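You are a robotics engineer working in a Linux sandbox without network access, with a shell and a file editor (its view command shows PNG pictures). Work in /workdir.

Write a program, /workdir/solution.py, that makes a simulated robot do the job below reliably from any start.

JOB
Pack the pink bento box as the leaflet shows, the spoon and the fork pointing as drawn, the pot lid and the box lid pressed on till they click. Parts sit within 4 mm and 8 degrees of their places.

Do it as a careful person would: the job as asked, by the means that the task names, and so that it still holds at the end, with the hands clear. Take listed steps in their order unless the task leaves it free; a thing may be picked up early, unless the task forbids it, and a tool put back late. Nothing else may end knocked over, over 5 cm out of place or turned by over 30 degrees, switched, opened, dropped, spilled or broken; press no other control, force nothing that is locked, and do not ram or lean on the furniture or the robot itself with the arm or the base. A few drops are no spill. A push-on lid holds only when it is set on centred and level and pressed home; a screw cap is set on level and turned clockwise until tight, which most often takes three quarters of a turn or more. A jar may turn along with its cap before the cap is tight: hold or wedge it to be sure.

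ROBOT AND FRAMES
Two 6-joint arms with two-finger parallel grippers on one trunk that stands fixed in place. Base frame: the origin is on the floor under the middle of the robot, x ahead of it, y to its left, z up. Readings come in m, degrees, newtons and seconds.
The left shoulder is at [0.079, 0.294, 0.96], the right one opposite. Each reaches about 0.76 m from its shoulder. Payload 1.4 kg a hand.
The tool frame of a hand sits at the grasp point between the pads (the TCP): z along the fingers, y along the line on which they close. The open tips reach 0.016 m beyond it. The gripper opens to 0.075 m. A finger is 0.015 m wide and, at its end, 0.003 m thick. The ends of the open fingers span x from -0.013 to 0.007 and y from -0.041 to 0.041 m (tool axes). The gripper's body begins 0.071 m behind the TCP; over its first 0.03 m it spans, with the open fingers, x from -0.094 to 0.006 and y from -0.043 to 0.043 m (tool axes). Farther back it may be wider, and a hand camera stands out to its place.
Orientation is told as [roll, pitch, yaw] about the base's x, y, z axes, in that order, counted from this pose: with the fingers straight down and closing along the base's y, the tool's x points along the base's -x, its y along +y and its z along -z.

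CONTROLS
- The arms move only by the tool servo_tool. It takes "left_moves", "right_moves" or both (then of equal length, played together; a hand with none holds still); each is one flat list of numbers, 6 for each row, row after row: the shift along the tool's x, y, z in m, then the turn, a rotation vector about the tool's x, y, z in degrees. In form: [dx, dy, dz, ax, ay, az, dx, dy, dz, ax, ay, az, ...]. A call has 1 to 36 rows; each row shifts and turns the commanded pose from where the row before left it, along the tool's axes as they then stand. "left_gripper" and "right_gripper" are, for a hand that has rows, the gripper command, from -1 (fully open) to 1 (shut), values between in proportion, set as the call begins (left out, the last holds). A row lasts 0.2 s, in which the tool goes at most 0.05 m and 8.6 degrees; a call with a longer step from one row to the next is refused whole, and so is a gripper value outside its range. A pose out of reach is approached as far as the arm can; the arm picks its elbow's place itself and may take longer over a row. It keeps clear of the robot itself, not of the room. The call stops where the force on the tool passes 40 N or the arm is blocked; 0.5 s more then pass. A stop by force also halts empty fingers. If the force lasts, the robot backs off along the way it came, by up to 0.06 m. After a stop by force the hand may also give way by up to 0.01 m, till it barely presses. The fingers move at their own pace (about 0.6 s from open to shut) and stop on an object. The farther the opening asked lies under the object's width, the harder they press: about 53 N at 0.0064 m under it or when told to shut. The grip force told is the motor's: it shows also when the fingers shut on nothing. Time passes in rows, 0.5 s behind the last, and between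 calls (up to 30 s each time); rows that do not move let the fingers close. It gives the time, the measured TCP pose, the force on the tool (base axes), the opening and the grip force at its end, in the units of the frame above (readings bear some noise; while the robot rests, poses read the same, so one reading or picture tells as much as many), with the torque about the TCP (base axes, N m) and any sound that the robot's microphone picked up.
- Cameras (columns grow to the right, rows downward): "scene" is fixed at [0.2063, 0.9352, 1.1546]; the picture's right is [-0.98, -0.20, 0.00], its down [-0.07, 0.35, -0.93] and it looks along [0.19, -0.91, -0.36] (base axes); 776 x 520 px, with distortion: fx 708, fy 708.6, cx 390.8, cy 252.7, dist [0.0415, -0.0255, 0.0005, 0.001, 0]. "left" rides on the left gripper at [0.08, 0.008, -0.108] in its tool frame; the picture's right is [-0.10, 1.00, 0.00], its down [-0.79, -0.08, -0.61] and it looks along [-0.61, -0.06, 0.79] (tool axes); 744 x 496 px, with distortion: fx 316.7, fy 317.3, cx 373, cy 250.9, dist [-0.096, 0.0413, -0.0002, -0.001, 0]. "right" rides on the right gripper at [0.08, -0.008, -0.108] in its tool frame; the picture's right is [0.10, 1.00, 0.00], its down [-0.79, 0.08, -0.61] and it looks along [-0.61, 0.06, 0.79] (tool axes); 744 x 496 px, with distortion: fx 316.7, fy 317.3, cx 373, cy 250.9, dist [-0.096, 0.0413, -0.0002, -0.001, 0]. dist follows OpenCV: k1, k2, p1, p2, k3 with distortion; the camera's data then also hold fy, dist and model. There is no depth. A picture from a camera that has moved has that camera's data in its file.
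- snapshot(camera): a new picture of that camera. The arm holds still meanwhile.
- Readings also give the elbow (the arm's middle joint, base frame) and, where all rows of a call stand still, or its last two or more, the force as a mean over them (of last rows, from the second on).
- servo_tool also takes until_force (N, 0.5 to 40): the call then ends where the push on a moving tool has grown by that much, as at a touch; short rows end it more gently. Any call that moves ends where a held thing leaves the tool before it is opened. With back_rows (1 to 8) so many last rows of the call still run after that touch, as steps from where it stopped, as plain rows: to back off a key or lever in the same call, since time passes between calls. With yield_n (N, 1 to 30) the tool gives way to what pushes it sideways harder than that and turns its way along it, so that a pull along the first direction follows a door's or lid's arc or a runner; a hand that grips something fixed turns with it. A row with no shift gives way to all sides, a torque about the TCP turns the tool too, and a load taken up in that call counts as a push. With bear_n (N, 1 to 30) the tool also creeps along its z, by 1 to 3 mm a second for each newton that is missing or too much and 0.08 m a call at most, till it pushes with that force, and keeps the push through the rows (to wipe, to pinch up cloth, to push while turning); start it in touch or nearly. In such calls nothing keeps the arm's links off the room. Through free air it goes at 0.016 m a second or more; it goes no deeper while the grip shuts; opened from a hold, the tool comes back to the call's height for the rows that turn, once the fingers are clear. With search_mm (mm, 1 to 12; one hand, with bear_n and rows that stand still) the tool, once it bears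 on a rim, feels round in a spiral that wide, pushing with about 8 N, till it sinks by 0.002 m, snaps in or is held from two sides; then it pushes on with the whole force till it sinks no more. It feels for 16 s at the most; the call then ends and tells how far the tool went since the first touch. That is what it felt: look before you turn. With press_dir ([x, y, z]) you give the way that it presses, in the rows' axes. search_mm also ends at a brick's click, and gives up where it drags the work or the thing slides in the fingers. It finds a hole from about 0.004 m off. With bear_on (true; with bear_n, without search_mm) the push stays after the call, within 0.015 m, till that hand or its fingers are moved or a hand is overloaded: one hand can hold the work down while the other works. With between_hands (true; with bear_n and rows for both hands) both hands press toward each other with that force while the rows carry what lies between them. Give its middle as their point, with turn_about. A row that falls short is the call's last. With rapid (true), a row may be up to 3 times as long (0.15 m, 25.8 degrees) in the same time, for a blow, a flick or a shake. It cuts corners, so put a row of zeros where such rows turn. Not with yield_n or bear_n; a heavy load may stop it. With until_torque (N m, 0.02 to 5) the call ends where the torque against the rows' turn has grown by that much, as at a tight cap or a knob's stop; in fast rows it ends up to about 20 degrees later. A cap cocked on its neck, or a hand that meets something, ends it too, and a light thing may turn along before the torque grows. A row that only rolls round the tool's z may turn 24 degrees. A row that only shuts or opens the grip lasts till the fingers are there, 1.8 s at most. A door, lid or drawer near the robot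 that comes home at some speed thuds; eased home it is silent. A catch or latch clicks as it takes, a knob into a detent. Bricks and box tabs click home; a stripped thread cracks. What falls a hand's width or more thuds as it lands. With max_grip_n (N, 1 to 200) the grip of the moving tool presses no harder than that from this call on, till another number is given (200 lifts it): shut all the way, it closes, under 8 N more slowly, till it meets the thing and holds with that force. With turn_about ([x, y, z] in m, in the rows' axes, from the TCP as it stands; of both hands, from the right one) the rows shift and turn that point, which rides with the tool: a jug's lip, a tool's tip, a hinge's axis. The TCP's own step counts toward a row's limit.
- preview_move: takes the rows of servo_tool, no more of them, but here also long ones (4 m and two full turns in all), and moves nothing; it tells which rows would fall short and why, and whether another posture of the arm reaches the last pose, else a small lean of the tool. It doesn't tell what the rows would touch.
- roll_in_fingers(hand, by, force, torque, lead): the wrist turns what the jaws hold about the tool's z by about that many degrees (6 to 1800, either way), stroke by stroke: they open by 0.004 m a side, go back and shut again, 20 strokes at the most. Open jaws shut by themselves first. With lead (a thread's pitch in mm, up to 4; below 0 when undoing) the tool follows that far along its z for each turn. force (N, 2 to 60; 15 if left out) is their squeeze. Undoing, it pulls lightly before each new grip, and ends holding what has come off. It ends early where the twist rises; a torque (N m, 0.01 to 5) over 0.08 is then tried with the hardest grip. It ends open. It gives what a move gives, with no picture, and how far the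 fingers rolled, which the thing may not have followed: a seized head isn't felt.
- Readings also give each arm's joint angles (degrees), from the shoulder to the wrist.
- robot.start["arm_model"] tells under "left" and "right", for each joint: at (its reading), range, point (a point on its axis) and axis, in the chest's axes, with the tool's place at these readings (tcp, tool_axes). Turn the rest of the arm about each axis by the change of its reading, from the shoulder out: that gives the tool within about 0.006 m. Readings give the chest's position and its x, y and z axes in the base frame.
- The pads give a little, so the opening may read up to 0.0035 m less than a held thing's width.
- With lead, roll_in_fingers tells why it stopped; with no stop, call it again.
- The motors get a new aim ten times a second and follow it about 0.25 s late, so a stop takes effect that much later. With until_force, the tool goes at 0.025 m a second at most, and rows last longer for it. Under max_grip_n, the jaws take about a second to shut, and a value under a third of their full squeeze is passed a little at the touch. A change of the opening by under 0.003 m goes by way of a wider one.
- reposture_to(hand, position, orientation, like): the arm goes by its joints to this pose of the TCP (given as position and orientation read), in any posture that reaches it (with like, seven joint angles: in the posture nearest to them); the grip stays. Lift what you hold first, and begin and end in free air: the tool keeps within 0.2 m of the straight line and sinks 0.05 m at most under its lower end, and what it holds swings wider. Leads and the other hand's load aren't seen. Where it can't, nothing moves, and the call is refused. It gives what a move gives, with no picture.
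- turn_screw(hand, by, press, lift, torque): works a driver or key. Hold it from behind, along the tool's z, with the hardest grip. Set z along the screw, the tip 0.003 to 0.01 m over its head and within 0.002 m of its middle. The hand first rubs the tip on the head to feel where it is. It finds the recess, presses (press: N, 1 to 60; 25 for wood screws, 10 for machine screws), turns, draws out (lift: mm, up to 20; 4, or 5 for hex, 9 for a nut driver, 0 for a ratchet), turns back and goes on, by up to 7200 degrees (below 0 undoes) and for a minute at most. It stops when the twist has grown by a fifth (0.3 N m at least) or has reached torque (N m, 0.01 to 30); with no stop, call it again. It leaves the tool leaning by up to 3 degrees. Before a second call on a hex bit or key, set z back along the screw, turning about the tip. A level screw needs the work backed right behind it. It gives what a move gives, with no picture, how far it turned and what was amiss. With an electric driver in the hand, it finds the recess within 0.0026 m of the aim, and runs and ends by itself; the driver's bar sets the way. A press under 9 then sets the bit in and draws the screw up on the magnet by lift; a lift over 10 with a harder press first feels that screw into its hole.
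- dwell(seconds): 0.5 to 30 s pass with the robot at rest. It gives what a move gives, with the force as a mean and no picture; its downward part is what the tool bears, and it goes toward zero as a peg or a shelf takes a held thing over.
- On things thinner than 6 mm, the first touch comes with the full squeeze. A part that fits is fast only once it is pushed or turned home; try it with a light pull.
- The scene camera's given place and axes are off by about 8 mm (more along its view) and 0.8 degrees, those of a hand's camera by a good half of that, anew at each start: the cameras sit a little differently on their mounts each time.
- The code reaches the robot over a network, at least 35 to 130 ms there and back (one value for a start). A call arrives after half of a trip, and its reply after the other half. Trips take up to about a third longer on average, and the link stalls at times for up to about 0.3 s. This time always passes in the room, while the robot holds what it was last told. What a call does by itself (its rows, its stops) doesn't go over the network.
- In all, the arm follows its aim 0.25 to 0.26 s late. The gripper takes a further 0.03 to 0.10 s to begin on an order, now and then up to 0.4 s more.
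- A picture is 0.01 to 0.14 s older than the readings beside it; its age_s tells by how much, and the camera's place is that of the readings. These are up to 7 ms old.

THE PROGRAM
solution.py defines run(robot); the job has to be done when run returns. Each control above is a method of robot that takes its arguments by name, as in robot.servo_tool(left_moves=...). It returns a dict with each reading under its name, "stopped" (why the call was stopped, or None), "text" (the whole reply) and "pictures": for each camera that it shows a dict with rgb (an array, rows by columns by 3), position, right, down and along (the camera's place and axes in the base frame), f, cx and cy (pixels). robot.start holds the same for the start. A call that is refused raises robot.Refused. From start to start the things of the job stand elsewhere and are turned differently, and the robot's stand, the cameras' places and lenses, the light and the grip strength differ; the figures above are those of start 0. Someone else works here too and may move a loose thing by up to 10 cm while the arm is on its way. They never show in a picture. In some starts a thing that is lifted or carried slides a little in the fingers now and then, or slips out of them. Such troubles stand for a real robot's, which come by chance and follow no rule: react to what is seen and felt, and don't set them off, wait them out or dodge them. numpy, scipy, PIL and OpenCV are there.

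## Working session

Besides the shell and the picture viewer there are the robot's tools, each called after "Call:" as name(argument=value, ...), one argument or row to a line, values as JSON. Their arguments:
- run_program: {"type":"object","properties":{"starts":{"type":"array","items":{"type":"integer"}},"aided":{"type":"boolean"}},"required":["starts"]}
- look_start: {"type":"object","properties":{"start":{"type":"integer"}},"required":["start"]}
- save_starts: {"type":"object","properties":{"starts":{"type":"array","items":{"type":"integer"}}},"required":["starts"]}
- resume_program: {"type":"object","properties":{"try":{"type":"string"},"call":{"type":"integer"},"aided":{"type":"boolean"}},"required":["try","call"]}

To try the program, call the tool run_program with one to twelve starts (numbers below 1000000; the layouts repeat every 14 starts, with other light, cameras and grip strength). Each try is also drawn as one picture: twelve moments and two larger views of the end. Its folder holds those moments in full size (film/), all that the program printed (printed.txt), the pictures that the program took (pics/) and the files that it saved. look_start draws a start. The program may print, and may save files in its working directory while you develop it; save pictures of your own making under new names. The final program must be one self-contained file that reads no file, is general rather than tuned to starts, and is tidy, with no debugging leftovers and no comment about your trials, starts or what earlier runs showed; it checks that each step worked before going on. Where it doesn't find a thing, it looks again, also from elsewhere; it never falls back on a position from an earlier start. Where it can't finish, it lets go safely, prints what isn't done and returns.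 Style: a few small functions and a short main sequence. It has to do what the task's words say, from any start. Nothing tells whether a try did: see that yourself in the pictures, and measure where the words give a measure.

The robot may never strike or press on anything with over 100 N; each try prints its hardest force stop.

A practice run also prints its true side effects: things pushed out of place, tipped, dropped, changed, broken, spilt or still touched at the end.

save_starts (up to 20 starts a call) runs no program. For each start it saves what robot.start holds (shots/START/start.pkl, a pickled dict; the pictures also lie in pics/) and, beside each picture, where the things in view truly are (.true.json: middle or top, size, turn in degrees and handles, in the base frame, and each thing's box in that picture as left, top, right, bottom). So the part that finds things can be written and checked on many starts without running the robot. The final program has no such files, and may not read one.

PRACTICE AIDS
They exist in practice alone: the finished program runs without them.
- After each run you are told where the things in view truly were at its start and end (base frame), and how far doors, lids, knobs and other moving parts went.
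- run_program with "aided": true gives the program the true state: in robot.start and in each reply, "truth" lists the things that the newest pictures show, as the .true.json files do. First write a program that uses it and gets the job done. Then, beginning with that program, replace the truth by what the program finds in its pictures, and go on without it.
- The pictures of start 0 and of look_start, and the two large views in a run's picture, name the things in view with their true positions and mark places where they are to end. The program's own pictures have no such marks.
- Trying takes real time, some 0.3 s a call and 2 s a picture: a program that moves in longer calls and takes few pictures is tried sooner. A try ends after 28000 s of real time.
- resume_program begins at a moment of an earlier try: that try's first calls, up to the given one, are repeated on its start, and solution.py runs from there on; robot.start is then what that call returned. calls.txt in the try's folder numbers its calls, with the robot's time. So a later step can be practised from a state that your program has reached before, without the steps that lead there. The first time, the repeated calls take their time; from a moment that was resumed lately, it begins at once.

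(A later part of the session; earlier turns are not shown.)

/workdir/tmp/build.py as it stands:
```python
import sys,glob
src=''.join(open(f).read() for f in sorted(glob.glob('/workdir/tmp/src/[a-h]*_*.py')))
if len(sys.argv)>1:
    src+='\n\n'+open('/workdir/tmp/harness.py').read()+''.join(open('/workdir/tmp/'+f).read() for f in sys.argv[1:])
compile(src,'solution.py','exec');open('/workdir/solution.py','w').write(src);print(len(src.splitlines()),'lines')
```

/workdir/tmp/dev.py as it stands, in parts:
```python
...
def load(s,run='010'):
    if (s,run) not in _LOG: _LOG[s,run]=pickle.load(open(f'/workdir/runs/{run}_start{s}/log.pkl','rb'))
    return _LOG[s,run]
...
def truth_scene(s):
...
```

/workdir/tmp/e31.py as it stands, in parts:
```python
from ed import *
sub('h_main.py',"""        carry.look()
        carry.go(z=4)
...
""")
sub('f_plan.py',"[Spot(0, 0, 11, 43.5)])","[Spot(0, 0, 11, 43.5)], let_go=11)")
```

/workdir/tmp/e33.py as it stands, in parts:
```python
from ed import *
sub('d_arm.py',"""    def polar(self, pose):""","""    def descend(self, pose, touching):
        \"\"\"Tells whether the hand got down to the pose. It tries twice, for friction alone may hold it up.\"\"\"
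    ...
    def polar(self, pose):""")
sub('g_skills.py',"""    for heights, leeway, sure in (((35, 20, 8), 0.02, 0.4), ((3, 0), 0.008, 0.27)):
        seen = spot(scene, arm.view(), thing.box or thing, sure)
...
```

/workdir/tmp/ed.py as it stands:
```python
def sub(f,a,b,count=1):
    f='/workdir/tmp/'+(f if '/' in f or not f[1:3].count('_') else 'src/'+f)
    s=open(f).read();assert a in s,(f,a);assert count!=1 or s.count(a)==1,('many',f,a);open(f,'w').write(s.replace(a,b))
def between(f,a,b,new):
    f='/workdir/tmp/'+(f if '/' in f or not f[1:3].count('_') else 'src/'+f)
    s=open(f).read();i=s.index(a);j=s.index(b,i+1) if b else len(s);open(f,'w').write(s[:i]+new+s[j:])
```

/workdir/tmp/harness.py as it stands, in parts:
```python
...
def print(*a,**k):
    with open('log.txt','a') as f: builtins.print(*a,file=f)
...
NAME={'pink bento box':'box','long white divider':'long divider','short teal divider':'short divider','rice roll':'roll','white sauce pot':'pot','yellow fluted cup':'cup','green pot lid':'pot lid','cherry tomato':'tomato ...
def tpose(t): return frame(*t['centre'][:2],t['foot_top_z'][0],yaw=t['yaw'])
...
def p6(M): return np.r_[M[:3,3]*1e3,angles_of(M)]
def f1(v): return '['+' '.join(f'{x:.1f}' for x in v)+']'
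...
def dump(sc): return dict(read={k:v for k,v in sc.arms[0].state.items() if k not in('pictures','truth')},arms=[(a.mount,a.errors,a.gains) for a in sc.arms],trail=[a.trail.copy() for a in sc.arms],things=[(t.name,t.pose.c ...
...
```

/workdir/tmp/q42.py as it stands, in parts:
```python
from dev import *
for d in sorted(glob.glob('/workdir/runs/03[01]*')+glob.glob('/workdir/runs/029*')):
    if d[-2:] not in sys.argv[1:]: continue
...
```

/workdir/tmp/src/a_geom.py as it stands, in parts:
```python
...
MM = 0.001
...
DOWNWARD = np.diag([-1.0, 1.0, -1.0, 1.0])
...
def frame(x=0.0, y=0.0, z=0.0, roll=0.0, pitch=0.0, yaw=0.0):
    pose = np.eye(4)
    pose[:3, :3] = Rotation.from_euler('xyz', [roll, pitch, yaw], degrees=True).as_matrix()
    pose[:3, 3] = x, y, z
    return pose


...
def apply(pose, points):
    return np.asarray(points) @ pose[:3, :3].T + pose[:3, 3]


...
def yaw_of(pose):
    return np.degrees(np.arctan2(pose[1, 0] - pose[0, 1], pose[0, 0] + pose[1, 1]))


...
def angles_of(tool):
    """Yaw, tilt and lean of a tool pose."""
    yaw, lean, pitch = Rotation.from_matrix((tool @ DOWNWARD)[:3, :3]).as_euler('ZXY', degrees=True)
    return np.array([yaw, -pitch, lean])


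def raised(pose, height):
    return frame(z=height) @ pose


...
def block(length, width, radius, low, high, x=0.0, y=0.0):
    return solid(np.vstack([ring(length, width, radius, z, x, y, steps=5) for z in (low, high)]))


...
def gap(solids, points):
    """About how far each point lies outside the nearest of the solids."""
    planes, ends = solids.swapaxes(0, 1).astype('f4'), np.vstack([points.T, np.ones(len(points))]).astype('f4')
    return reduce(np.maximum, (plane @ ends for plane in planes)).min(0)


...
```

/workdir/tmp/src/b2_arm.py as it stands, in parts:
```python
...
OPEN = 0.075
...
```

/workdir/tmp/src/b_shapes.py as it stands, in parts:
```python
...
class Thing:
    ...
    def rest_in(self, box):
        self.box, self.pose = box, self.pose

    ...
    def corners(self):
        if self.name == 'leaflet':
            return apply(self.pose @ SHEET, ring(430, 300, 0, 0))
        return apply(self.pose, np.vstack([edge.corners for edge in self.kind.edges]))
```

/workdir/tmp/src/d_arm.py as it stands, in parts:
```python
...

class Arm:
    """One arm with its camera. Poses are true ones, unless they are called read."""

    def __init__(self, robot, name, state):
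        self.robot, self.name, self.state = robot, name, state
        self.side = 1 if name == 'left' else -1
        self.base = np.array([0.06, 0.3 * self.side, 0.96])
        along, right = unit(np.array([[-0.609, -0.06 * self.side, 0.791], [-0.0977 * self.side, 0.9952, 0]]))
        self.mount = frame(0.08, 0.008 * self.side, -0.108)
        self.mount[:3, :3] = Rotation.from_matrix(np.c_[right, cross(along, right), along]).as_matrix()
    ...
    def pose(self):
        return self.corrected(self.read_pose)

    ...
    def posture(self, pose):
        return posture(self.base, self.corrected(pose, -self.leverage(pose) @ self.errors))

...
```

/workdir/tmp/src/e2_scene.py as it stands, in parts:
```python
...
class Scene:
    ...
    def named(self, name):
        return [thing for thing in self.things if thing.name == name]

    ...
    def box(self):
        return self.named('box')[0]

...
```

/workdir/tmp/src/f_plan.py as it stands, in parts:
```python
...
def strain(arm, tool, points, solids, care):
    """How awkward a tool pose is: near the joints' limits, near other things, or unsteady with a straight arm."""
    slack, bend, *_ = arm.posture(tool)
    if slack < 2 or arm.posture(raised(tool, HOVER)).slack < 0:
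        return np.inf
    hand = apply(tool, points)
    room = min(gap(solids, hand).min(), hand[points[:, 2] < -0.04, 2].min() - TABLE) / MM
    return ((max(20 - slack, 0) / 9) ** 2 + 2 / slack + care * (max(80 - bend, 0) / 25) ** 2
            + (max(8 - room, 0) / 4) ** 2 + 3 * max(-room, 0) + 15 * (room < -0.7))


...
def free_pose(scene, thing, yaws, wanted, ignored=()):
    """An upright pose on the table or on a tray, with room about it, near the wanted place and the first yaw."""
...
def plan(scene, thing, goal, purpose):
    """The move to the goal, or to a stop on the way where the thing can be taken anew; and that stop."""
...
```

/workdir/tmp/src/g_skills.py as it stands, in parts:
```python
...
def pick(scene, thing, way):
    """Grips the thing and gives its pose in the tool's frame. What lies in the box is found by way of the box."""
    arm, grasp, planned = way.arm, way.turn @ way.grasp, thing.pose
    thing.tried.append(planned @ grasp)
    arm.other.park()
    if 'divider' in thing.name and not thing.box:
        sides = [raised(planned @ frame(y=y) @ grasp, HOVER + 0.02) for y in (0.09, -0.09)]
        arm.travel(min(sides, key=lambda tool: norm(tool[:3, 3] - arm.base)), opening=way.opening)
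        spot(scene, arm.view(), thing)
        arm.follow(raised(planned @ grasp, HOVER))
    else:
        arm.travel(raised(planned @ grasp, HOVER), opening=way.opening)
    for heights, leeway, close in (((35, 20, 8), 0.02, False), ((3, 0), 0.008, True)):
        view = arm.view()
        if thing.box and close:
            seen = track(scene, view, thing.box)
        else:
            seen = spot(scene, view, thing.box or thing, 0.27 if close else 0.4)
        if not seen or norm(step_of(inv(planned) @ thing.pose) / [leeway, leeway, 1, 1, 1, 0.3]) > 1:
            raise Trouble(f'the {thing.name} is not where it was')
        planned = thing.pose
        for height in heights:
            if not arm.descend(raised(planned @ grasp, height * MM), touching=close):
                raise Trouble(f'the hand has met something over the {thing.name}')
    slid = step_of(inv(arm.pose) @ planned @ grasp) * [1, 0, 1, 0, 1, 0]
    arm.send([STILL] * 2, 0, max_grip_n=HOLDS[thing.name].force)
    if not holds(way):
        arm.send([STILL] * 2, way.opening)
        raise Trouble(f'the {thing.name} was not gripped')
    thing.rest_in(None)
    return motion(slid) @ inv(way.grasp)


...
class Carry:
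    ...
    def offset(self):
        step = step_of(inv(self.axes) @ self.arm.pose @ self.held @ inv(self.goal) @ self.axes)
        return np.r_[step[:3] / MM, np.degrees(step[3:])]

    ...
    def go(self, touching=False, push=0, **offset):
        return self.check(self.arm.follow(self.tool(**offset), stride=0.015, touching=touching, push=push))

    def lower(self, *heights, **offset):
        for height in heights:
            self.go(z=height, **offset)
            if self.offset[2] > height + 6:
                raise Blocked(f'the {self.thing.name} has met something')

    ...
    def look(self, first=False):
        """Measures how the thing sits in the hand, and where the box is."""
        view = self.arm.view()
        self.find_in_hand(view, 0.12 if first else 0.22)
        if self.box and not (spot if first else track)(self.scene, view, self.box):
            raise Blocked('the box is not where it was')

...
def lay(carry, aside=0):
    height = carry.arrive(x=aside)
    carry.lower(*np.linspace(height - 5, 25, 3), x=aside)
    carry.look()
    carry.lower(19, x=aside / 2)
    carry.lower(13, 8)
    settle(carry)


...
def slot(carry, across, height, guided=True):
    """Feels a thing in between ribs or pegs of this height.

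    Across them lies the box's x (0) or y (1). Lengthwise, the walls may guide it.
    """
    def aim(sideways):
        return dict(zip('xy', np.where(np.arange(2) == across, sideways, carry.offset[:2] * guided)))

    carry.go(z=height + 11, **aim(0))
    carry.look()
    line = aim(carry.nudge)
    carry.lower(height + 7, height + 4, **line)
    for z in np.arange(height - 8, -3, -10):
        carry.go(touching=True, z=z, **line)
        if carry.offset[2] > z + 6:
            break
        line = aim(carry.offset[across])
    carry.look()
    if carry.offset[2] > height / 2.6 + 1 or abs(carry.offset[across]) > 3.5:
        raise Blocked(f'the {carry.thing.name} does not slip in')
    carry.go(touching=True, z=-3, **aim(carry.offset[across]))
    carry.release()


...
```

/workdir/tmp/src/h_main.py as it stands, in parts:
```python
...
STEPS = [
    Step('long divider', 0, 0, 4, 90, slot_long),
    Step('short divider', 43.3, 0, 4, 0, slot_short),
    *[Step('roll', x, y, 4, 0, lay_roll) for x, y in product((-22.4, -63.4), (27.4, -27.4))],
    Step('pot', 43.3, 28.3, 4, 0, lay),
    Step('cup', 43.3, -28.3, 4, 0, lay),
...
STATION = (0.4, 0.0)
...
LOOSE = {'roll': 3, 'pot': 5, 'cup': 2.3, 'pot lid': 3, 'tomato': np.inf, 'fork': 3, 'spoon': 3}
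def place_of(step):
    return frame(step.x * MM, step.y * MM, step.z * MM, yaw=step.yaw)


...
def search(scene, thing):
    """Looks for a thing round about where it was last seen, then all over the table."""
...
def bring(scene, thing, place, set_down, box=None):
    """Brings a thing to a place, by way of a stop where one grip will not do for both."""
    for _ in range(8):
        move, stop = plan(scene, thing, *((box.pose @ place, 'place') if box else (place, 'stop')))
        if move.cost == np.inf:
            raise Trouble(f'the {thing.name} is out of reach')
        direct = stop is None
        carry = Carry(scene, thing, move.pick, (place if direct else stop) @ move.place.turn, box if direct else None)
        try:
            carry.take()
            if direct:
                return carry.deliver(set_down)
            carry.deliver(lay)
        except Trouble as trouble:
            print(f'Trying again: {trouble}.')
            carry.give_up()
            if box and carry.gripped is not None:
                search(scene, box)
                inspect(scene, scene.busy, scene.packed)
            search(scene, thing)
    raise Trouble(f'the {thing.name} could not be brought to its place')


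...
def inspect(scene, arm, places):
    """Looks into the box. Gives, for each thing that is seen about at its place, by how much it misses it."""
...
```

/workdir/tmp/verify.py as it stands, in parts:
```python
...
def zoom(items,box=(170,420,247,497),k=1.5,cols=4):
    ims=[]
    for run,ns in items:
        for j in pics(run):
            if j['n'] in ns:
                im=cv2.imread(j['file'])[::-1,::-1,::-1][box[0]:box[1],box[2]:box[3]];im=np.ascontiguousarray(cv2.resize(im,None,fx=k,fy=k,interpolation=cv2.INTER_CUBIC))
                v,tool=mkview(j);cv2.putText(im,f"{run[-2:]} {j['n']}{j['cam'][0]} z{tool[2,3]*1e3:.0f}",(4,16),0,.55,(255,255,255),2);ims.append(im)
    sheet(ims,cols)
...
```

```bash
cd /workdir/tmp; export OMP_NUM_THREADS=1 OPENBLAS_NUM_THREADS=1; cat > exp_head.py <<'E'
def show(robot,tag,r,names=('long divider',),cam='left'):
    T={NAME.get(t['name']):t for t in robot.snapshot(camera=cam)['truth']}
    tool=frame(*r[cam+'_position'],*r[cam+'_orientation'])@DOWNWARD
    builtins.print(tag,'tool',f1(p6(tool)),'w',r[cam+'_gripper_width']*1e3,'F',r[cam+'_contact_force'],r[cam+'_joint angles'],*[f"| {n} {f1(np.array(T[n]['centre'])*1e3)} yaw {T[n]['yaw']} tilt {T[n]['tilt']} z {f1(np.array(T[n]['foot_top_z'])*1e3)}" for n in names if n in T])
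    return T
E
cat > e1.py <<'E'
def run(robot):
    r=robot.dwell(seconds=.5);show(robot,'now',r)
    w=r['left_gripper_width']
    for w in np.arange(w-.008,-.007,-.008):
        r=robot.servo_tool(left_moves=[0]*6,left_gripper=float(np.clip(1-2*w/OPEN,-1,1)),max_grip_n=40);show(robot,f'{w*1e3:.0f}',r)
E
python build.py exp_head.py e1.py
```

```text
1647 lines
```

Call:
resume_program(
  try="035_start87",
  call=103,
  aided=true,
)

```text
start 87: the program ran to its end; ended at 191 s after 14 calls; force stops 0; side effects: none; picture: runs/038_start87/film.png
truly, at the start (base frame, m): pink bento box middle [0.501, -0.09, 0.774], turned 147.0 degrees; long white divider middle [0.669, 0.192, 0.763], turned -99.0 degrees; short teal divider middle [0.586, 0.117, 0.767], turned -90.0 degrees; rice roll middle [0.506, 0.292, 0.763], turned -135.0 degrees; rice roll middle [0.568, 0.394, 0.759], turned 82.0 degrees; rice roll middle [0.506, 0.161, 0.763], turned 174.0 degrees; rice roll middle [0.321, 0.362, 0.759], turned 5.0 degrees; yellow fluted cup middle [0.534, 0.088, 0.76], turned -55.0 degrees; cherry tomato middle [0.341, -0.141, 0.757], turned 115.0 degrees; white sauce pot middle [0.495, 0.371, 0.755], turned -154.0 degrees; cream cutlery deck middle [0.398, -0.317, 0.757], turned -90.0 degrees; blue baby spoon middle [0.398, -0.443, 0.755], turned -180.0 degrees; orange baby fork middle [0.634, -0.481, 0.751], turned -159.0 degrees; green pot lid middle [0.405, 0.364, 0.753], turned -154.0 degrees; teal bento lid middle [0.544, -0.317, 0.762], turned -90.0 degrees; yellow tray middle [0.471, -0.345, 0.751], turned -90.0 degrees
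truly, at the end (base frame, m): pink bento box middle [0.415, -0.055, 0.774], turned -180.0 degrees; long white divider middle [0.672, 0.191, 0.75], turned -107.0 degrees; short teal divider middle [0.586, 0.117, 0.767], turned -90.0 degrees; rice roll middle [0.506, 0.292, 0.763], turned -135.0 degrees; rice roll middle [0.568, 0.394, 0.759], turned 82.0 degrees; rice roll middle [0.506, 0.161, 0.763], turned 174.0 degrees; rice roll middle [0.321, 0.362, 0.759], turned 5.0 degrees; yellow fluted cup middle [0.534, 0.088, 0.76], turned -55.0 degrees; cherry tomato middle [0.418, 0.248, 0.761], turned -145.0 degrees; white sauce pot middle [0.495, 0.371, 0.755], turned -154.0 degrees; cream cutlery deck middle [0.398, -0.317, 0.757], turned -90.0 degrees; blue baby spoon middle [0.398, -0.443, 0.755], turned -180.0 degrees; orange baby fork middle [0.634, -0.481, 0.751], turned -159.0 degrees; green pot lid middle [0.405, 0.364, 0.753], turned -154.0 degrees; teal bento lid middle [0.544, -0.317, 0.762], turned -90.0 degrees; blue tray middle [0.471, 0.185, 0.752], turned -90.0 degrees
now tool [677.7 212.3 778.0 -59.8 41.7 4.0] w 49.0 F [-2.4, 0.7, 0.8] [2.6, 83.5, 0.0, 18.9, 49.1, 58.0, -50.3] | long divider [665.0 192.0 762.0] yaw -97.0 tilt 40 z [744.0 779.0]
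41 tool [677.0 211.8 776.4 -59.7 41.6 3.7] w 40.5 F [0.1, 0.5, 0.8] [2.6, 84.1, 0.0, 17.9, 49.7, 58.0, -50.2] | long divider [670.0 194.0 750.0] yaw -111.0 tilt 90 z [745.0 756.0]
33 tool [668.1 212.4 754.9 -59.8 40.2 1.6] w 32.300000000000004 F [1.6, 0.1, 1.9] [2.6, 86.5, 0.0, 17.1, 50.7, 58.0, -50.3] | long divider [670.0 194.0 751.0] yaw -111.0 tilt 90 z [744.0 758.0]
25 tool [684.9 211.0 791.3 -59.7 42.9 5.7] w 29.3 F [-2.4, -0.3, 0.5] [2.7, 83.1, 0.0, 17.3, 49.0, 57.9, -50.3] | long divider [672.0 192.0 750.0] yaw -106.0 tilt 90 z [745.0 756.0]
17 tool [671.9 212.8 761.3 -59.8 41.0 2.6] w 17.7 F [3.0, -0.3, -1.4] [2.6, 84.2, 0.0, 20.8, 48.1, 57.8, -50.4] | long divider [670.0 190.0 751.0] yaw -102.0 tilt 90 z [745.0 756.0]
9 tool [674.7 211.9 765.2 -59.8 41.4 3.4] w 8.9 F [3.5, -0.7, -0.4] [2.6, 82.9, 0.0, 22.8, 46.4, 57.8, -50.3] | long divider [670.0 190.0 751.0] yaw -101.0 tilt 90 z [744.0 757.0]
1 tool [671.2 212.2 760.7 -59.8 41.1 2.7] w 0.1 F [-2.2, 0.2, -0.9] [2.6, 82.6, 0.0, 24.3, 46.1, 57.8, -50.3] | long divider [672.0 191.0 750.0] yaw -107.0 tilt 90 z [745.0 756.0]
```

```bash
cd /workdir/tmp; export OMP_NUM_THREADS=1 OPENBLAS_NUM_THREADS=1; cat > q43.py <<'E'
from dev import *
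import dev,os
rows=[]
for d in sorted(glob.glob('/workdir/runs/02*')+glob.glob('/workdir/runs/03[01]*')):
    if not os.path.exists(d+'/log.pkl'): continue
    C=[c for c in pickle.load(open(d+'/log.pkl','rb'))['calls'] if c[1]=='servo_tool']
    for (n0,_,k0,r0),(n,_,k,r) in zip(C,C[1:]):
        h='left' if 'left_moves' in k else 'right';m=np.reshape(k[h+'_moves'],(-1,6))
        if not m.any() and h+'_moves' in k0:
            rows.append((r[h+'_joint angles'][3],norm(np.subtract(r[h+'_position'],r0[h+'_position']))*1e3,h+'_gripper' in k,r['time']-r0['time'],int(d[-11:-8] if d[-8]=='_' else 0),int(d.split('start')[1]),n))
R=np.array(rows,float);pickle.dump(R,open('q43.pkl','wb'))
for a,b in zip([0,20,23,26,29,32,36,40,50,60,80],[20,23,26,29,32,36,40,50,60,80,180]):
    for g in(1,0):
        x=R[(R[:,0]>=a)&(R[:,0]<b)&(R[:,2]==g)]
        if len(x): print(a,b,'grip' if g else 'rest',len(x),np.percentile(x[:,1],[50,90,100]).round(1),end='   ')
    print()
E
python q43.py; grep -h "plan " ../runs/029*/log.txt ../runs/03[01]*/log.txt | python -c "
import sys,re
L=[(int(re.search(r' b(\d+) ->',l).group(1)),l.strip()) for l in sys.stdin]
print(len(L))
for b,l in sorted(L):
    if b<42: print(re.sub(r'\s+',' ',l)[:150])
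"
```

```text
0 20 grip 1 [4.8 4.8 4.8]   0 20 rest 21 [ 0.2 24.5 31.1]   
20 23 rest 3 [0.1 1.4 1.8]   
23 26 grip 1 [2.7 2.7 2.7]   23 26 rest 9 [0.3 3.1 5.2]   
26 29 grip 1 [1.9 1.9 1.9]   26 29 rest 5 [0.7 1.4 1.5]   
29 32 grip 1 [8.4 8.4 8.4]   29 32 rest 15 [0.9 4.  7. ]   
32 36 grip 3 [6.1 8.4 8.9]   32 36 rest 21 [0.3 1.  3.3]   
36 40 grip 8 [1.6 5.  6.8]   36 40 rest 37 [0.2 2.2 3.7]   
40 50 grip 49 [1.8 4.5 7.4]   40 50 rest 65 [0.2 1.4 4.5]   
50 60 grip 85 [1.6 3.9 9.1]   50 60 rest 56 [0.1 0.9 2. ]   
60 80 grip 270 [ 0.9  3.  10.6]   60 80 rest 32 [0.2 1.3 1.7]   
80 180 grip 1095 [ 0.7  2.3 17.1]   80 180 rest 42 [ 0.2  1.9 39.8]   
345
plan fork right 9.9 [ 654. -471. 764. 12. 35. -7.] b26 -> 0.5 [ 423. -318. 768. -45. 35. -0.] b114 STOP
plan tomato left 3.0 [708. 258. 769. -1. 40. 0.] b26 -> 6.2 [394. -31. 790. 11. 39. -1.] b82
plan fork right 8.3 [ 622. -484. 765. 21. 35. 0.] b27 -> 2.8 [399. -24. 809. 1. 35. 1.] b95
plan pot left 10.0 [757. 289. 769. -9. 56. 0.] b27 -> 2.5 [401. 157. 773. 20. 56. 0.] b127 STOP
plan long divider left 1.9 [650. 183. 784. -6. 30. 0.] b28 -> 1.4 [415. -22. 788. -90. 30. 0.] b75
plan roll left 2.3 [711. 297. 779. 0. 40. 0.] b29 -> 7.0 [471. -50. 781. 17. 40. -1.] b58
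plan roll left 2.3 [711. 298. 779. 0. 40. 0.] b29 -> 6.9 [468. -34. 783. 21. 40. -0.] b59
plan cup left 2.0 [533. 90. 777. -58. 15. 0.] b30 -> 3.8 [367. -23. 778. -89. 15. -0.] b69
plan fork left 1.6 [ 410. -164. 769. -90. 30. 0.] b30 -> 2.0 [404. 68. 809. -0. 30. 0.] b97
plan long divider left 4.7 [670. 326. 784. 56. 35. -7.] b30 -> 3.6 [410. 84. 788. -90. 35. 0.] b99
plan short divider left 1.3 [586. 272. 788. -90. 20. 0.] b30 -> 0.1 [361. 44. 789. -0. 20. -1.] b98
plan short divider left 1.8 [589. 172. 788. -90. 25. 0.] b30 -> 1.7 [350. -79. 788. -2. 25. 0.] b71
plan short divider left 3.6 [586. 123. 788. -90. 35. 7.] b30 -> 1.6 [363. -56. 789. -0. 35. -1.] b80
plan fork right 6.2 [ 652. -473. 763. 23. 45. 0.] b32 -> 1.2 [ 422. -317. 767. -45. 45. 0.] b121 STOP
plan long divider left 13.9 [687. 440. 782. -34. 56. 7.] b32 -> 2.5 [384. 176. 782. -45. 56. 0.] b140 STOP
plan pot lid left 1.3 [670. 238. 766. -20. 30. 0.] b32 -> 2.7 [ 357. -105. 785. -91. 30. -0.] b73
plan pot lid left 1.8 [619. 2. 766. -30. 40. 0.] b32 -> 8.4 [ 380. -80. 785. -108. 40. -0.] b69
plan roll left 1.8 [660. 352. 779. -20. 30. 8.] b32 -> 2.9 [452. 22. 784. 10. 30. 8.] b65
plan short divider left 1.3 [572. 168. 788. -91. 30. 0.] b32 -> 0.4 [362. -6. 789. 0. 30. -1.] b91
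plan short divider left 2.9 [586. 123. 788. -90. 25. 7.] b32 -> 0.4 [372. -56. 789. -0. 25. -0.] b71
plan short divider left 7.3 [584. 122. 788. -80. 25. 7.] b32 -> 0.5 [364. -56. 789. -0. 25. -1.] b70
plan box right 1.4 [592. -13. 806. -5. 35. 0.] b33 -> 0.5 [359. -47. 806. 90. 35. 0.] b107
plan long divider left 1.0 [568. 468. 784. -28. 20. 0.] b33 -> 0.1 [400. 36. 788. -90. 20. 0.] b82
plan long divider left 1.2 [648. 226. 784. -24. 30. 0.] b33 -> 1.3 [415. 28. 788. -90. 30. 0.] b84
plan roll left 1.7 [659. 351. 779. -20. 30. 8.] b33 -> 3.1 [460. 18. 783. 10. 30. 8.] b61
plan short divider left 8.1 [635. 127. 787. -80. 45. 7.] b33 -> 8.0 [394. -60. 788. -1. 45. -1.] b85
plan tomato left 1.1 [610. 86. 770. -20. 30. 0.] b33 -> 3.0 [369. 75. 790. -90. 31. -0.] b101
plan box right 1.6 [457. 10. 806. -51. 35. 0.] b34 -> 2.5 [497. 58. 806. 90. 35. 0.] b45
plan cup left 1.6 [687. 177. 773. -11. 40. 0.] b34 -> 0.8 [457. 150. 777. -0. 40. 0.] b112 STOP
plan fork right 12.9 [ 623. -486. 765. 12. 35. 0.] b34 -> 2.8 [399. -24. 809. 1. 35. 1.] b95
plan fork right 7.6 [ 588. -501. 765. 22. 30. 0.] b34 -> 0.3 [ 374. -269. 769. -45. 30. 0.] b120 STOP
plan cup right 1.0 [461. 145. 777. 50. 30. 0.] b35 -> 2.6 [402. -36. 778. 101. 29. 1.] b87
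plan fork right 10.4 [ 623. -484. 765. 12. 35. 0.] b35 -> 2.8 [399. -24. 809. 1. 35. 1.] b95
plan lid right 0.9 [ 552. -303. 781. 88. 20. 0.] b35 -> 0.2 [416. -70. 826. -2. 20. 0.] b79
plan lid right 1.0 [ 552. -304. 781. 88. 20. 0.] b35 -> 0.2 [403. -63. 827. 1. 20. 0.] b81
plan long divider left 0.7 [588. 234. 784. 48. 20. 0.] b35 -> 0.1 [400. 31. 788. -90. 20. 0.] b81
plan long divider left 0.7 [587. 233. 784. 47. 20. 0.] b36 -> 0.1 [400. 31. 788. -90. 20. 0.] b81
plan long divider left 10.6 [667. 224. 782. -58. 50. 7.] b36 -> 1.7 [409. 139. 786. 45. 50. 0.] b96 STOP
plan short divider left 2.5 [586. 122. 788. -90. 25. 7.] b36 -> 0.8 [365. -64. 789. -0. 25. -0.] b70
plan pot left 1.1 [649. 131. 771. -21. 35. 0.] b37 -> 2.9 [357. -80. 776. -90. 35. -0.] b84
plan short divider left 2.4 [586. 120. 788. -90. 20. 7.] b37 -> 0.6 [364. -63. 788. 0. 20. -1.] b69
plan short divider left 2.4 [586. 273. 788. -90. 20. 7.] b37 -> 0.1 [367. 40. 790. -0. 20. -0.] b92
plan short divider left 2.5 [586. 122. 788. -90. 25. 7.] b37 -> 0.7 [353. -59. 790. -0. 25. -0.] b75
plan short divider left 2.5 [587. 120. 788. -90. 20. 7.] b37 -> 0.6 [368. -60. 789. 1. 20. -0.] b68
plan cup left 1.4 [706. 320. 773. -1. 40. 0.] b38 -> 0.8 [ 411. 43. 773. -100. 40. 0.] b93 STOP
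plan cup left 1.4 [706. 319. 773. 1. 40. 0.] b39 -> 0.8 [ 411. 38. 773. -100. 40. 0.] b92 STOP
plan long divider left 0.7 [606. 240. 784. 33. 25. 0.] b39 -> 0.5 [400. 32. 788. -90. 25. 0.] b84
plan long divider left 0.7 [606. 242. 784. 33. 25. 0.] b39 -> 0.5 [400. 32. 788. -90. 25. 0.] b84
plan pot lid left 1.4 [687. 252. 766. -1. 40. 0.] b40 -> 4.9 [370. -86. 785. -89. 40. -0.] b84
plan cup right 0.8 [611. -90. 773. 22. 30. 0.] b41 -> 3.0 [366. 17. 778. 100. 29. 0.] b86
plan fork right 4.5 [ 615. -354. 765. -10. 25. 0.] b41 -> 0.1 [ 410. -137. 769. 90. 25. 0.] b94 STOP
plan lid right 0.6 [ 545. -215. 781. 93. 20. 0.] b41 -> 0.4 [397. -7. 828. 1. 19. 0.] b72
plan pot left 1.0 [657. 189. 771. -11. 35. 0.] b41 -> 2.9 [357. -80. 776. -90. 35. -0.] b84
plan roll left 1.3 [628. 452. 779. -10. 30. 8.] b41 -> 3.0 [461. 22. 784. 11. 29. 8.] b64
plan roll left 1.3 [629. 451. 779. -9. 30. 8.] b41 -> 2.8 [456. 22. 784. 9. 29. 7.] b67
plan roll right 1.1 [586. -79. 779. 49. 25. -8.] b41 -> 2.0 [432. -89. 784. -9. 25. -8.] b82
plan roll right 1.3 [437. 71. 783. 81. 25. 8.] b41 -> 2.0 [418. -33. 785. 10. 25. 8.] b92
```

```bash
cd /workdir/tmp; export OMP_NUM_THREADS=1 OPENBLAS_NUM_THREADS=1; cat > e1.py <<'E'
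def run(robot):
    r=robot.dwell(seconds=.5)
    for cam in('left','right'): T=show(robot,'now',r,('long divider','short divider','box'),cam)
    T=show(robot,'now',r,())
    for n in('long divider','short divider'):
        if n in T and 'box' in T: builtins.print(n,f1(apply(inv(tpose(T['box'])),np.array([T[n]['centre']]))[0]*1e3),{k:v for k,v in T[n].items() if k not in('name','centre')})
E
python build.py exp_head.py e1.py
```

```text
1648 lines
```

Call:
resume_program(
  try="035_start88",
  call=182,
  aided=true,
)

```text
start 88: the program ran to its end; ended at 270 s after 4 calls; force stops 0; side effects: bento long is still touched; picture: runs/039_start88/film.png
truly, at the start (base frame, m): pink bento box middle [0.507, 0.064, 0.774], turned 86.0 degrees; long white divider middle [0.697, 0.409, 0.763], turned -83.0 degrees; short teal divider middle [0.586, 0.267, 0.767], turned -90.0 degrees; rice roll middle [0.42, 0.51, 0.759], turned 172.0 degrees; rice roll middle [0.365, 0.265, 0.763], turned -80.0 degrees; rice roll middle [0.353, 0.037, 0.759], turned 92.0 degrees; rice roll middle [0.53, 0.412, 0.763], turned 179.0 degrees; yellow fluted cup middle [0.395, 0.112, 0.756], turned -31.0 degrees; cherry tomato middle [0.617, 0.085, 0.757], turned 1.0 degrees; white sauce pot middle [0.317, 0.513, 0.755], turned -177.0 degrees; cream cutlery deck middle [0.398, -0.167, 0.757], turned -90.0 degrees; blue baby spoon middle [0.398, -0.293, 0.755], turned -180.0 degrees; orange baby fork middle [0.582, -0.347, 0.751], turned -10.0 degrees; green pot lid middle [0.474, 0.4, 0.757], turned -77.0 degrees; teal bento lid middle [0.544, -0.167, 0.762], turned -90.0 degrees; yellow tray middle [0.471, -0.195, 0.751], turned -90.0 degrees
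truly, at the end (base frame, m): pink bento box middle [0.423, 0.039, 0.774], turned -180.0 degrees; long white divider middle [0.423, 0.039, 0.794], turned -90.0 degrees; short teal divider middle [0.586, 0.267, 0.767], turned -90.0 degrees; rice roll middle [0.42, 0.51, 0.759], turned 172.0 degrees; rice roll middle [0.365, 0.265, 0.763], turned -80.0 degrees; rice roll middle [0.434, 0.265, 0.763], turned -147.0 degrees; rice roll middle [0.53, 0.412, 0.763], turned 179.0 degrees; yellow fluted cup middle [0.413, 0.334, 0.76], turned 59.0 degrees; cherry tomato middle [0.617, 0.085, 0.757], turned 1.0 degrees; white sauce pot middle [0.317, 0.513, 0.755], turned -177.0 degrees; cream cutlery deck middle [0.398, -0.167, 0.757], turned -90.0 degrees; blue baby spoon middle [0.398, -0.293, 0.755], turned -180.0 degrees; orange baby fork middle [0.582, -0.347, 0.751], turned -10.0 degrees; green pot lid middle [0.474, 0.4, 0.757], turned -77.0 degrees; teal bento lid middle [0.544, -0.167, 0.762], turned -90.0 degrees; yellow tray middle [0.471, -0.195, 0.751], turned -90.0 degrees
now tool [419.6 73.9 812.1 -85.5 21.2 -3.5] w 2.2 F [-1.1, 1.0, 2.2] [29.2, 38.4, 0.0, 91.6, 40.7, 70.5, -54.0] | long divider [423.0 39.0 794.0] yaw -90.0 tilt 3 z [773.0 815.0] | short divider [586.0 267.0 767.0] yaw -90.0 tilt 0 z [749.0 785.0] | box [423.0 39.0 774.0] yaw -180.0 tilt 0 z [745.0 803.0]
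now tool [250.3 -328.2 996.4 0.2 7.5 1.7] w 75.0 F [0.5, -0.9, -0.6] [-8.9, -14.4, 0.0, 112.6, 74.7, 87.2, -8.8] | long divider [423.0 39.0 794.0] yaw -90.0 tilt 3 z [773.0 815.0] | short divider [586.0 267.0 767.0] yaw -90.0 tilt 0 z [749.0 785.0] | box [423.0 39.0 774.0] yaw -180.0 tilt 0 z [745.0 803.0]
now tool [419.6 73.9 812.1 -85.5 21.2 -3.5] w 2.2 F [-1.1, 1.0, 2.2] [29.2, 38.4, 0.0, 91.6, 40.7, 70.5, -54.0]
long divider [0.0 0.0 49.0] {'size': [0.109, 0.011, 0.036], 'yaw': -90.0, 'tilt': 3, 'foot_top_z': [0.773, 0.815]}
short divider [-163.0 -228.0 22.0] {'size': [0.082, 0.003, 0.036], 'yaw': -90.0, 'tilt': 0, 'foot_top_z': [0.749, 0.785]}
```

```bash
cd /workdir/tmp; export OMP_NUM_THREADS=1 OPENBLAS_NUM_THREADS=1; python - <<'E'
from verify import *
zoom([('035_start89',[160,164,173,181,185,197,201,217,233,245,251,259])],(130,400,237,507),1.4,4)
E
```

```text
(no output)
```

View /workdir/tmp/m0.png

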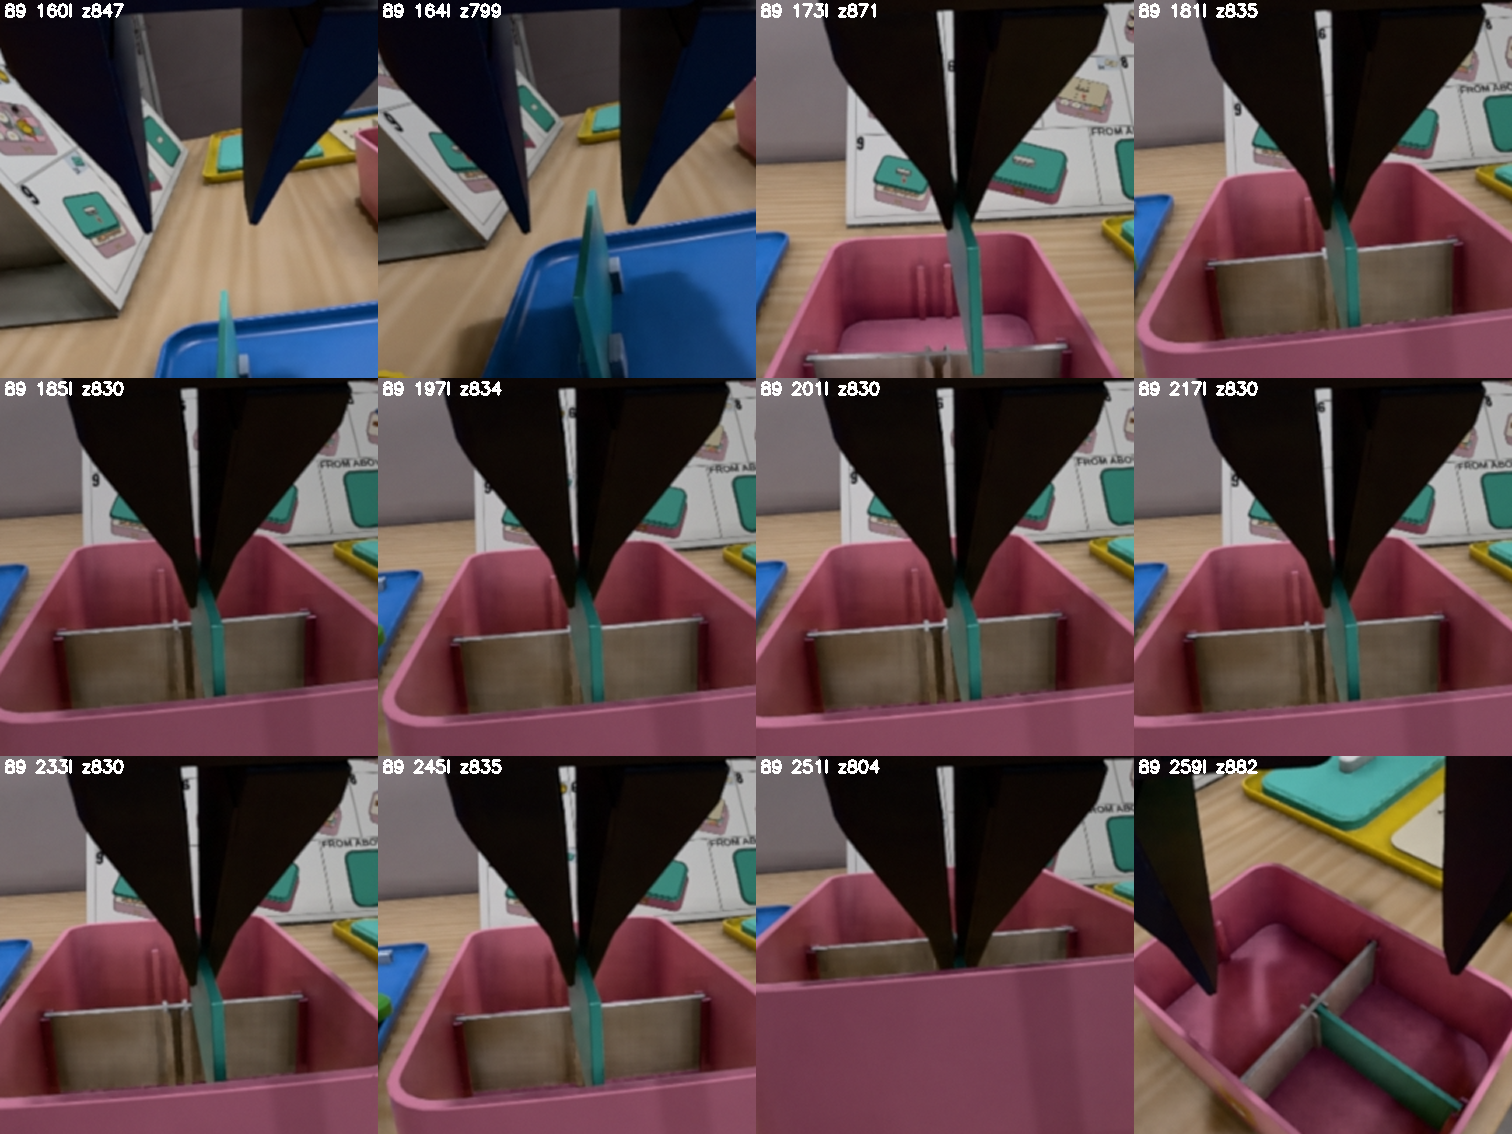

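```bash
cd /workdir/tmp; export OMP_NUM_THREADS=1 OPENBLAS_NUM_THREADS=1; cp -r src src_v2; python - <<'E'
from ed import *
sub('f_plan.py','''    return ((max(20 - slack, 0) / 9) ** 2 + 2 / slack + care * (max(80 - bend, 0) / 25) ** 2
''','''    return ((max(20 - slack, 0) / 9) ** 2 + 2 / slack + care * (max(80 - bend, 0) / 25) ** 2 + (max(40 - bend, 0) / 7) ** 2
''')
sub('d_arm.py','''class Arm:
''','''class Stretched(Trouble):
    """A thing is in sight, but the planned grasp would leave the arm so straight that it sways."""


class Arm:
''')
sub('g_skills.py','''    thing.tried.append(planned @ grasp)
''','''    least_bend = min(26, arm.posture(planned @ grasp).bend - 4)
    thing.tried.append(planned @ grasp)
''')
sub('g_skills.py','''        planned = thing.pose
        for height in heights:
''','''        planned = thing.pose
        if arm.posture(planned @ grasp).bend < least_bend:
            raise Stretched(f'the {thing.name} is farther away than it seemed')
        for height in heights:
''')
sub('h_main.py','''                inspect(scene, scene.busy, scene.packed)
            search(scene, thing)
    raise''','''                inspect(scene, scene.busy, scene.packed)
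            if not isinstance(trouble, Stretched):
                search(scene, thing)
    raise''')
between('g_skills.py','''    def aim(sideways):
''','''    carry.look()
    if carry.offset[2] > height / 2.6''','''    def aim(sideways, slope=0):
        place = np.where(np.arange(2) == across, sideways, carry.offset[:2] * guided)
        return {'x': place[0], 'y': place[1], ('roll', 'pitch')[across]: slope}

    carry.go(z=height + 11, **aim(0))
    carry.look()
    line, slope = aim(carry.nudge), 0
    carry.lower(height + 7, height + 4, **line)
    for z in np.arange(height - 8, -3, -10):
        carry.go(touching=True, z=z, **line)
        for other in (3, -3):  # what is not quite level wedges between the walls
            if z + 6 < carry.offset[2] < height - 4:
                slope = other
                carry.go(touching=True, z=z, **aim(carry.offset[across], slope))
        if carry.offset[2] > z + 6:
            break
        line = aim(carry.offset[across], slope)
''')
sub('g_skills.py','''    carry.go(touching=True, z=-3, **aim(carry.offset[across]))
''','''    carry.go(touching=True, z=-3, **aim(carry.offset[across], slope))
''')
E
cat > q44.py <<'E'
from dev import *
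for s in map(int,sys.argv[1:]):
    sc=truth_scene(s);box=sc.box;small=[t for t in sc.things if t.name in LOOSE]
    box.pose=free_pose(sc,box,[180,165,195],STATION,small)
    for t in small:
        if gap(np.array([block(176,116,18,-9,58)])@inv(box.pose),t.corners()).min()<.02: t.pose=free_pose(sc,t,[yaw_of(t.pose)],(.42,-.25 if t.kind.period else .25))
    out=[]
    for st in STEPS:
        th=min((t for t in sc.named(st.name) if t not in sc.packed),key=lambda t:norm((t.pose-box.pose)[:3,3]))
        m,stop=plan(sc,th,box.pose@raised(place_of(st),st.drop*MM),'place');w=m.pick
        if m.cost==np.inf: out.append(st.name+' INF')
        else:
            tool=th.pose@w.turn@w.grasp;b=w.arm.posture(tool).bend;a=angles_of(tool)
            if b<38 or stop is not None or st.name=='long divider': out.append(f"{st.name} {w.cost:.0f}+{m.place.cost:.0f} b{b:.0f} t{a[1]:.0f} l{a[2]:.0f}"+(f' tw{yaw_of(w.turn):.0f}' if th.kind.period else '')+' STOP'*(stop is not None))
        th.pose=box.pose@place_of(st);th.rest_in(box);sc.packed[th]=place_of(st)
    print(s,'; '.join(out),flush=True)
E
ls ../shots | tr '\n' ' '; (python q44.py 0 2 4 6 8 10 12 > o0.txt & python q44.py 1 3 5 7 9 11 13 > o1.txt; wait); cat o0.txt o1.txt | sort -n
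```

```text
0 1 10 11 12 13 14 15 16 17 18 19 2 20 21 22 23 24 25 26 27 28 29 3 30 31 32 33 4 5 6 7 8 9 0 long divider 0+1 b94 t20 l0 tw0; pot lid 3+5 b33 t40 l-0
1 long divider 6+1 b37 t40 l-7 tw-20 STOP; pot 1+0 b121 t5 l0 STOP
2 long divider 1+4 b43 t35 l0 tw0; pot lid 2+5 b36 t40 l0
3 long divider 10+1 b37 t45 l7 tw40 STOP; cup 0+0 b49 t20 l0 STOP
4 long divider 13+2 b38 t53 l7 tw50 STOP; tomato 1+3 b36 t30 l0; fork 3+0 b53 t20 l-0 tw0 STOP
5 long divider 3+1 b72 t20 l0 tw-20; short divider 11+8 b29 t45 l7 tw10; cup 2+1 b42 t45 l0 STOP; tomato 2+2 b45 t50 l0 STOP
6 long divider 0+0 b84 t20 l0 tw0; pot 1+3 b37 t35 l0; spoon 12+1 b115 t-0 l0 tw30 STOP
7 long divider 0+0 b67 t20 l0 tw0; pot 1+0 b122 t5 l0 STOP; cup 2+1 b39 t45 l-0 STOP; pot lid 2+3 b36 t35 l0
8 long divider 1+0 b39 t25 l0 tw0; fork 2+0 b136 t10 l0 tw0 STOP
9 long divider 0+1 b89 t20 l0 tw0; roll 2+1 b35 t45 l0 STOP
10 long divider 0+0 b97 t20 l0 tw0
11 long divider 1+0 b41 t25 l0 tw0
12 long divider 3+1 b32 t30 l0 tw0; pot 39+3 b26 t58 l0 STOP; cup 1+3 b36 t30 l0
13 long divider 1+0 b43 t25 l0 tw0; spoon 1+2 b105 t-0 l0 tw0 STOP
```

```bash
cd /workdir/tmp; diff -r src_v2 src; echo "LAST=2" > x2d.py; python build.py x2d.py
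```

```text
diff -r src_v2/d_arm.py src/d_arm.py
20a21,24
> class Stretched(Trouble):
>     """A thing is in sight, but the planned grasp would leave the arm so straight that it sways."""
> 
> 
diff -r src_v2/f_plan.py src/f_plan.py
68c68
<     return ((max(20 - slack, 0) / 9) ** 2 + 2 / slack + care * (max(80 - bend, 0) / 25) ** 2
---
>     return ((max(20 - slack, 0) / 9) ** 2 + 2 / slack + care * (max(80 - bend, 0) / 25) ** 2 + (max(40 - bend, 0) / 7) ** 2
diff -r src_v2/g_skills.py src/g_skills.py
62a63
>     least_bend = min(26, arm.posture(planned @ grasp).bend - 4)
80a82,83
>         if arm.posture(planned @ grasp).bend < least_bend:
>             raise Stretched(f'the {thing.name} is farther away than it seemed')
248,249c251,253
<     def aim(sideways):
<         return dict(zip('xy', np.where(np.arange(2) == across, sideways, carry.offset[:2] * guided)))
---
>     def aim(sideways, slope=0):
>         place = np.where(np.arange(2) == across, sideways, carry.offset[:2] * guided)
>         return {'x': place[0], 'y': place[1], ('roll', 'pitch')[across]: slope}
253c257
<     line = aim(carry.nudge)
---
>     line, slope = aim(carry.nudge), 0
256a261,264
>         for other in (3, -3):  # what is not quite level wedges between the walls
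>             if z + 6 < carry.offset[2] < height - 4:
>                 slope = other
>                 carry.go(touching=True, z=z, **aim(carry.offset[across], slope))
259c267
<         line = aim(carry.offset[across])
---
>         line = aim(carry.offset[across], slope)
263c271
<     carry.go(touching=True, z=-3, **aim(carry.offset[across]))
---
>     carry.go(touching=True, z=-3, **aim(carry.offset[across], slope))
diff -r src_v2/h_main.py src/h_main.py
78c78,79
<             search(scene, thing)
---
>             if not isinstance(trouble, Stretched):
>                 search(scene, thing)
1651 lines
```

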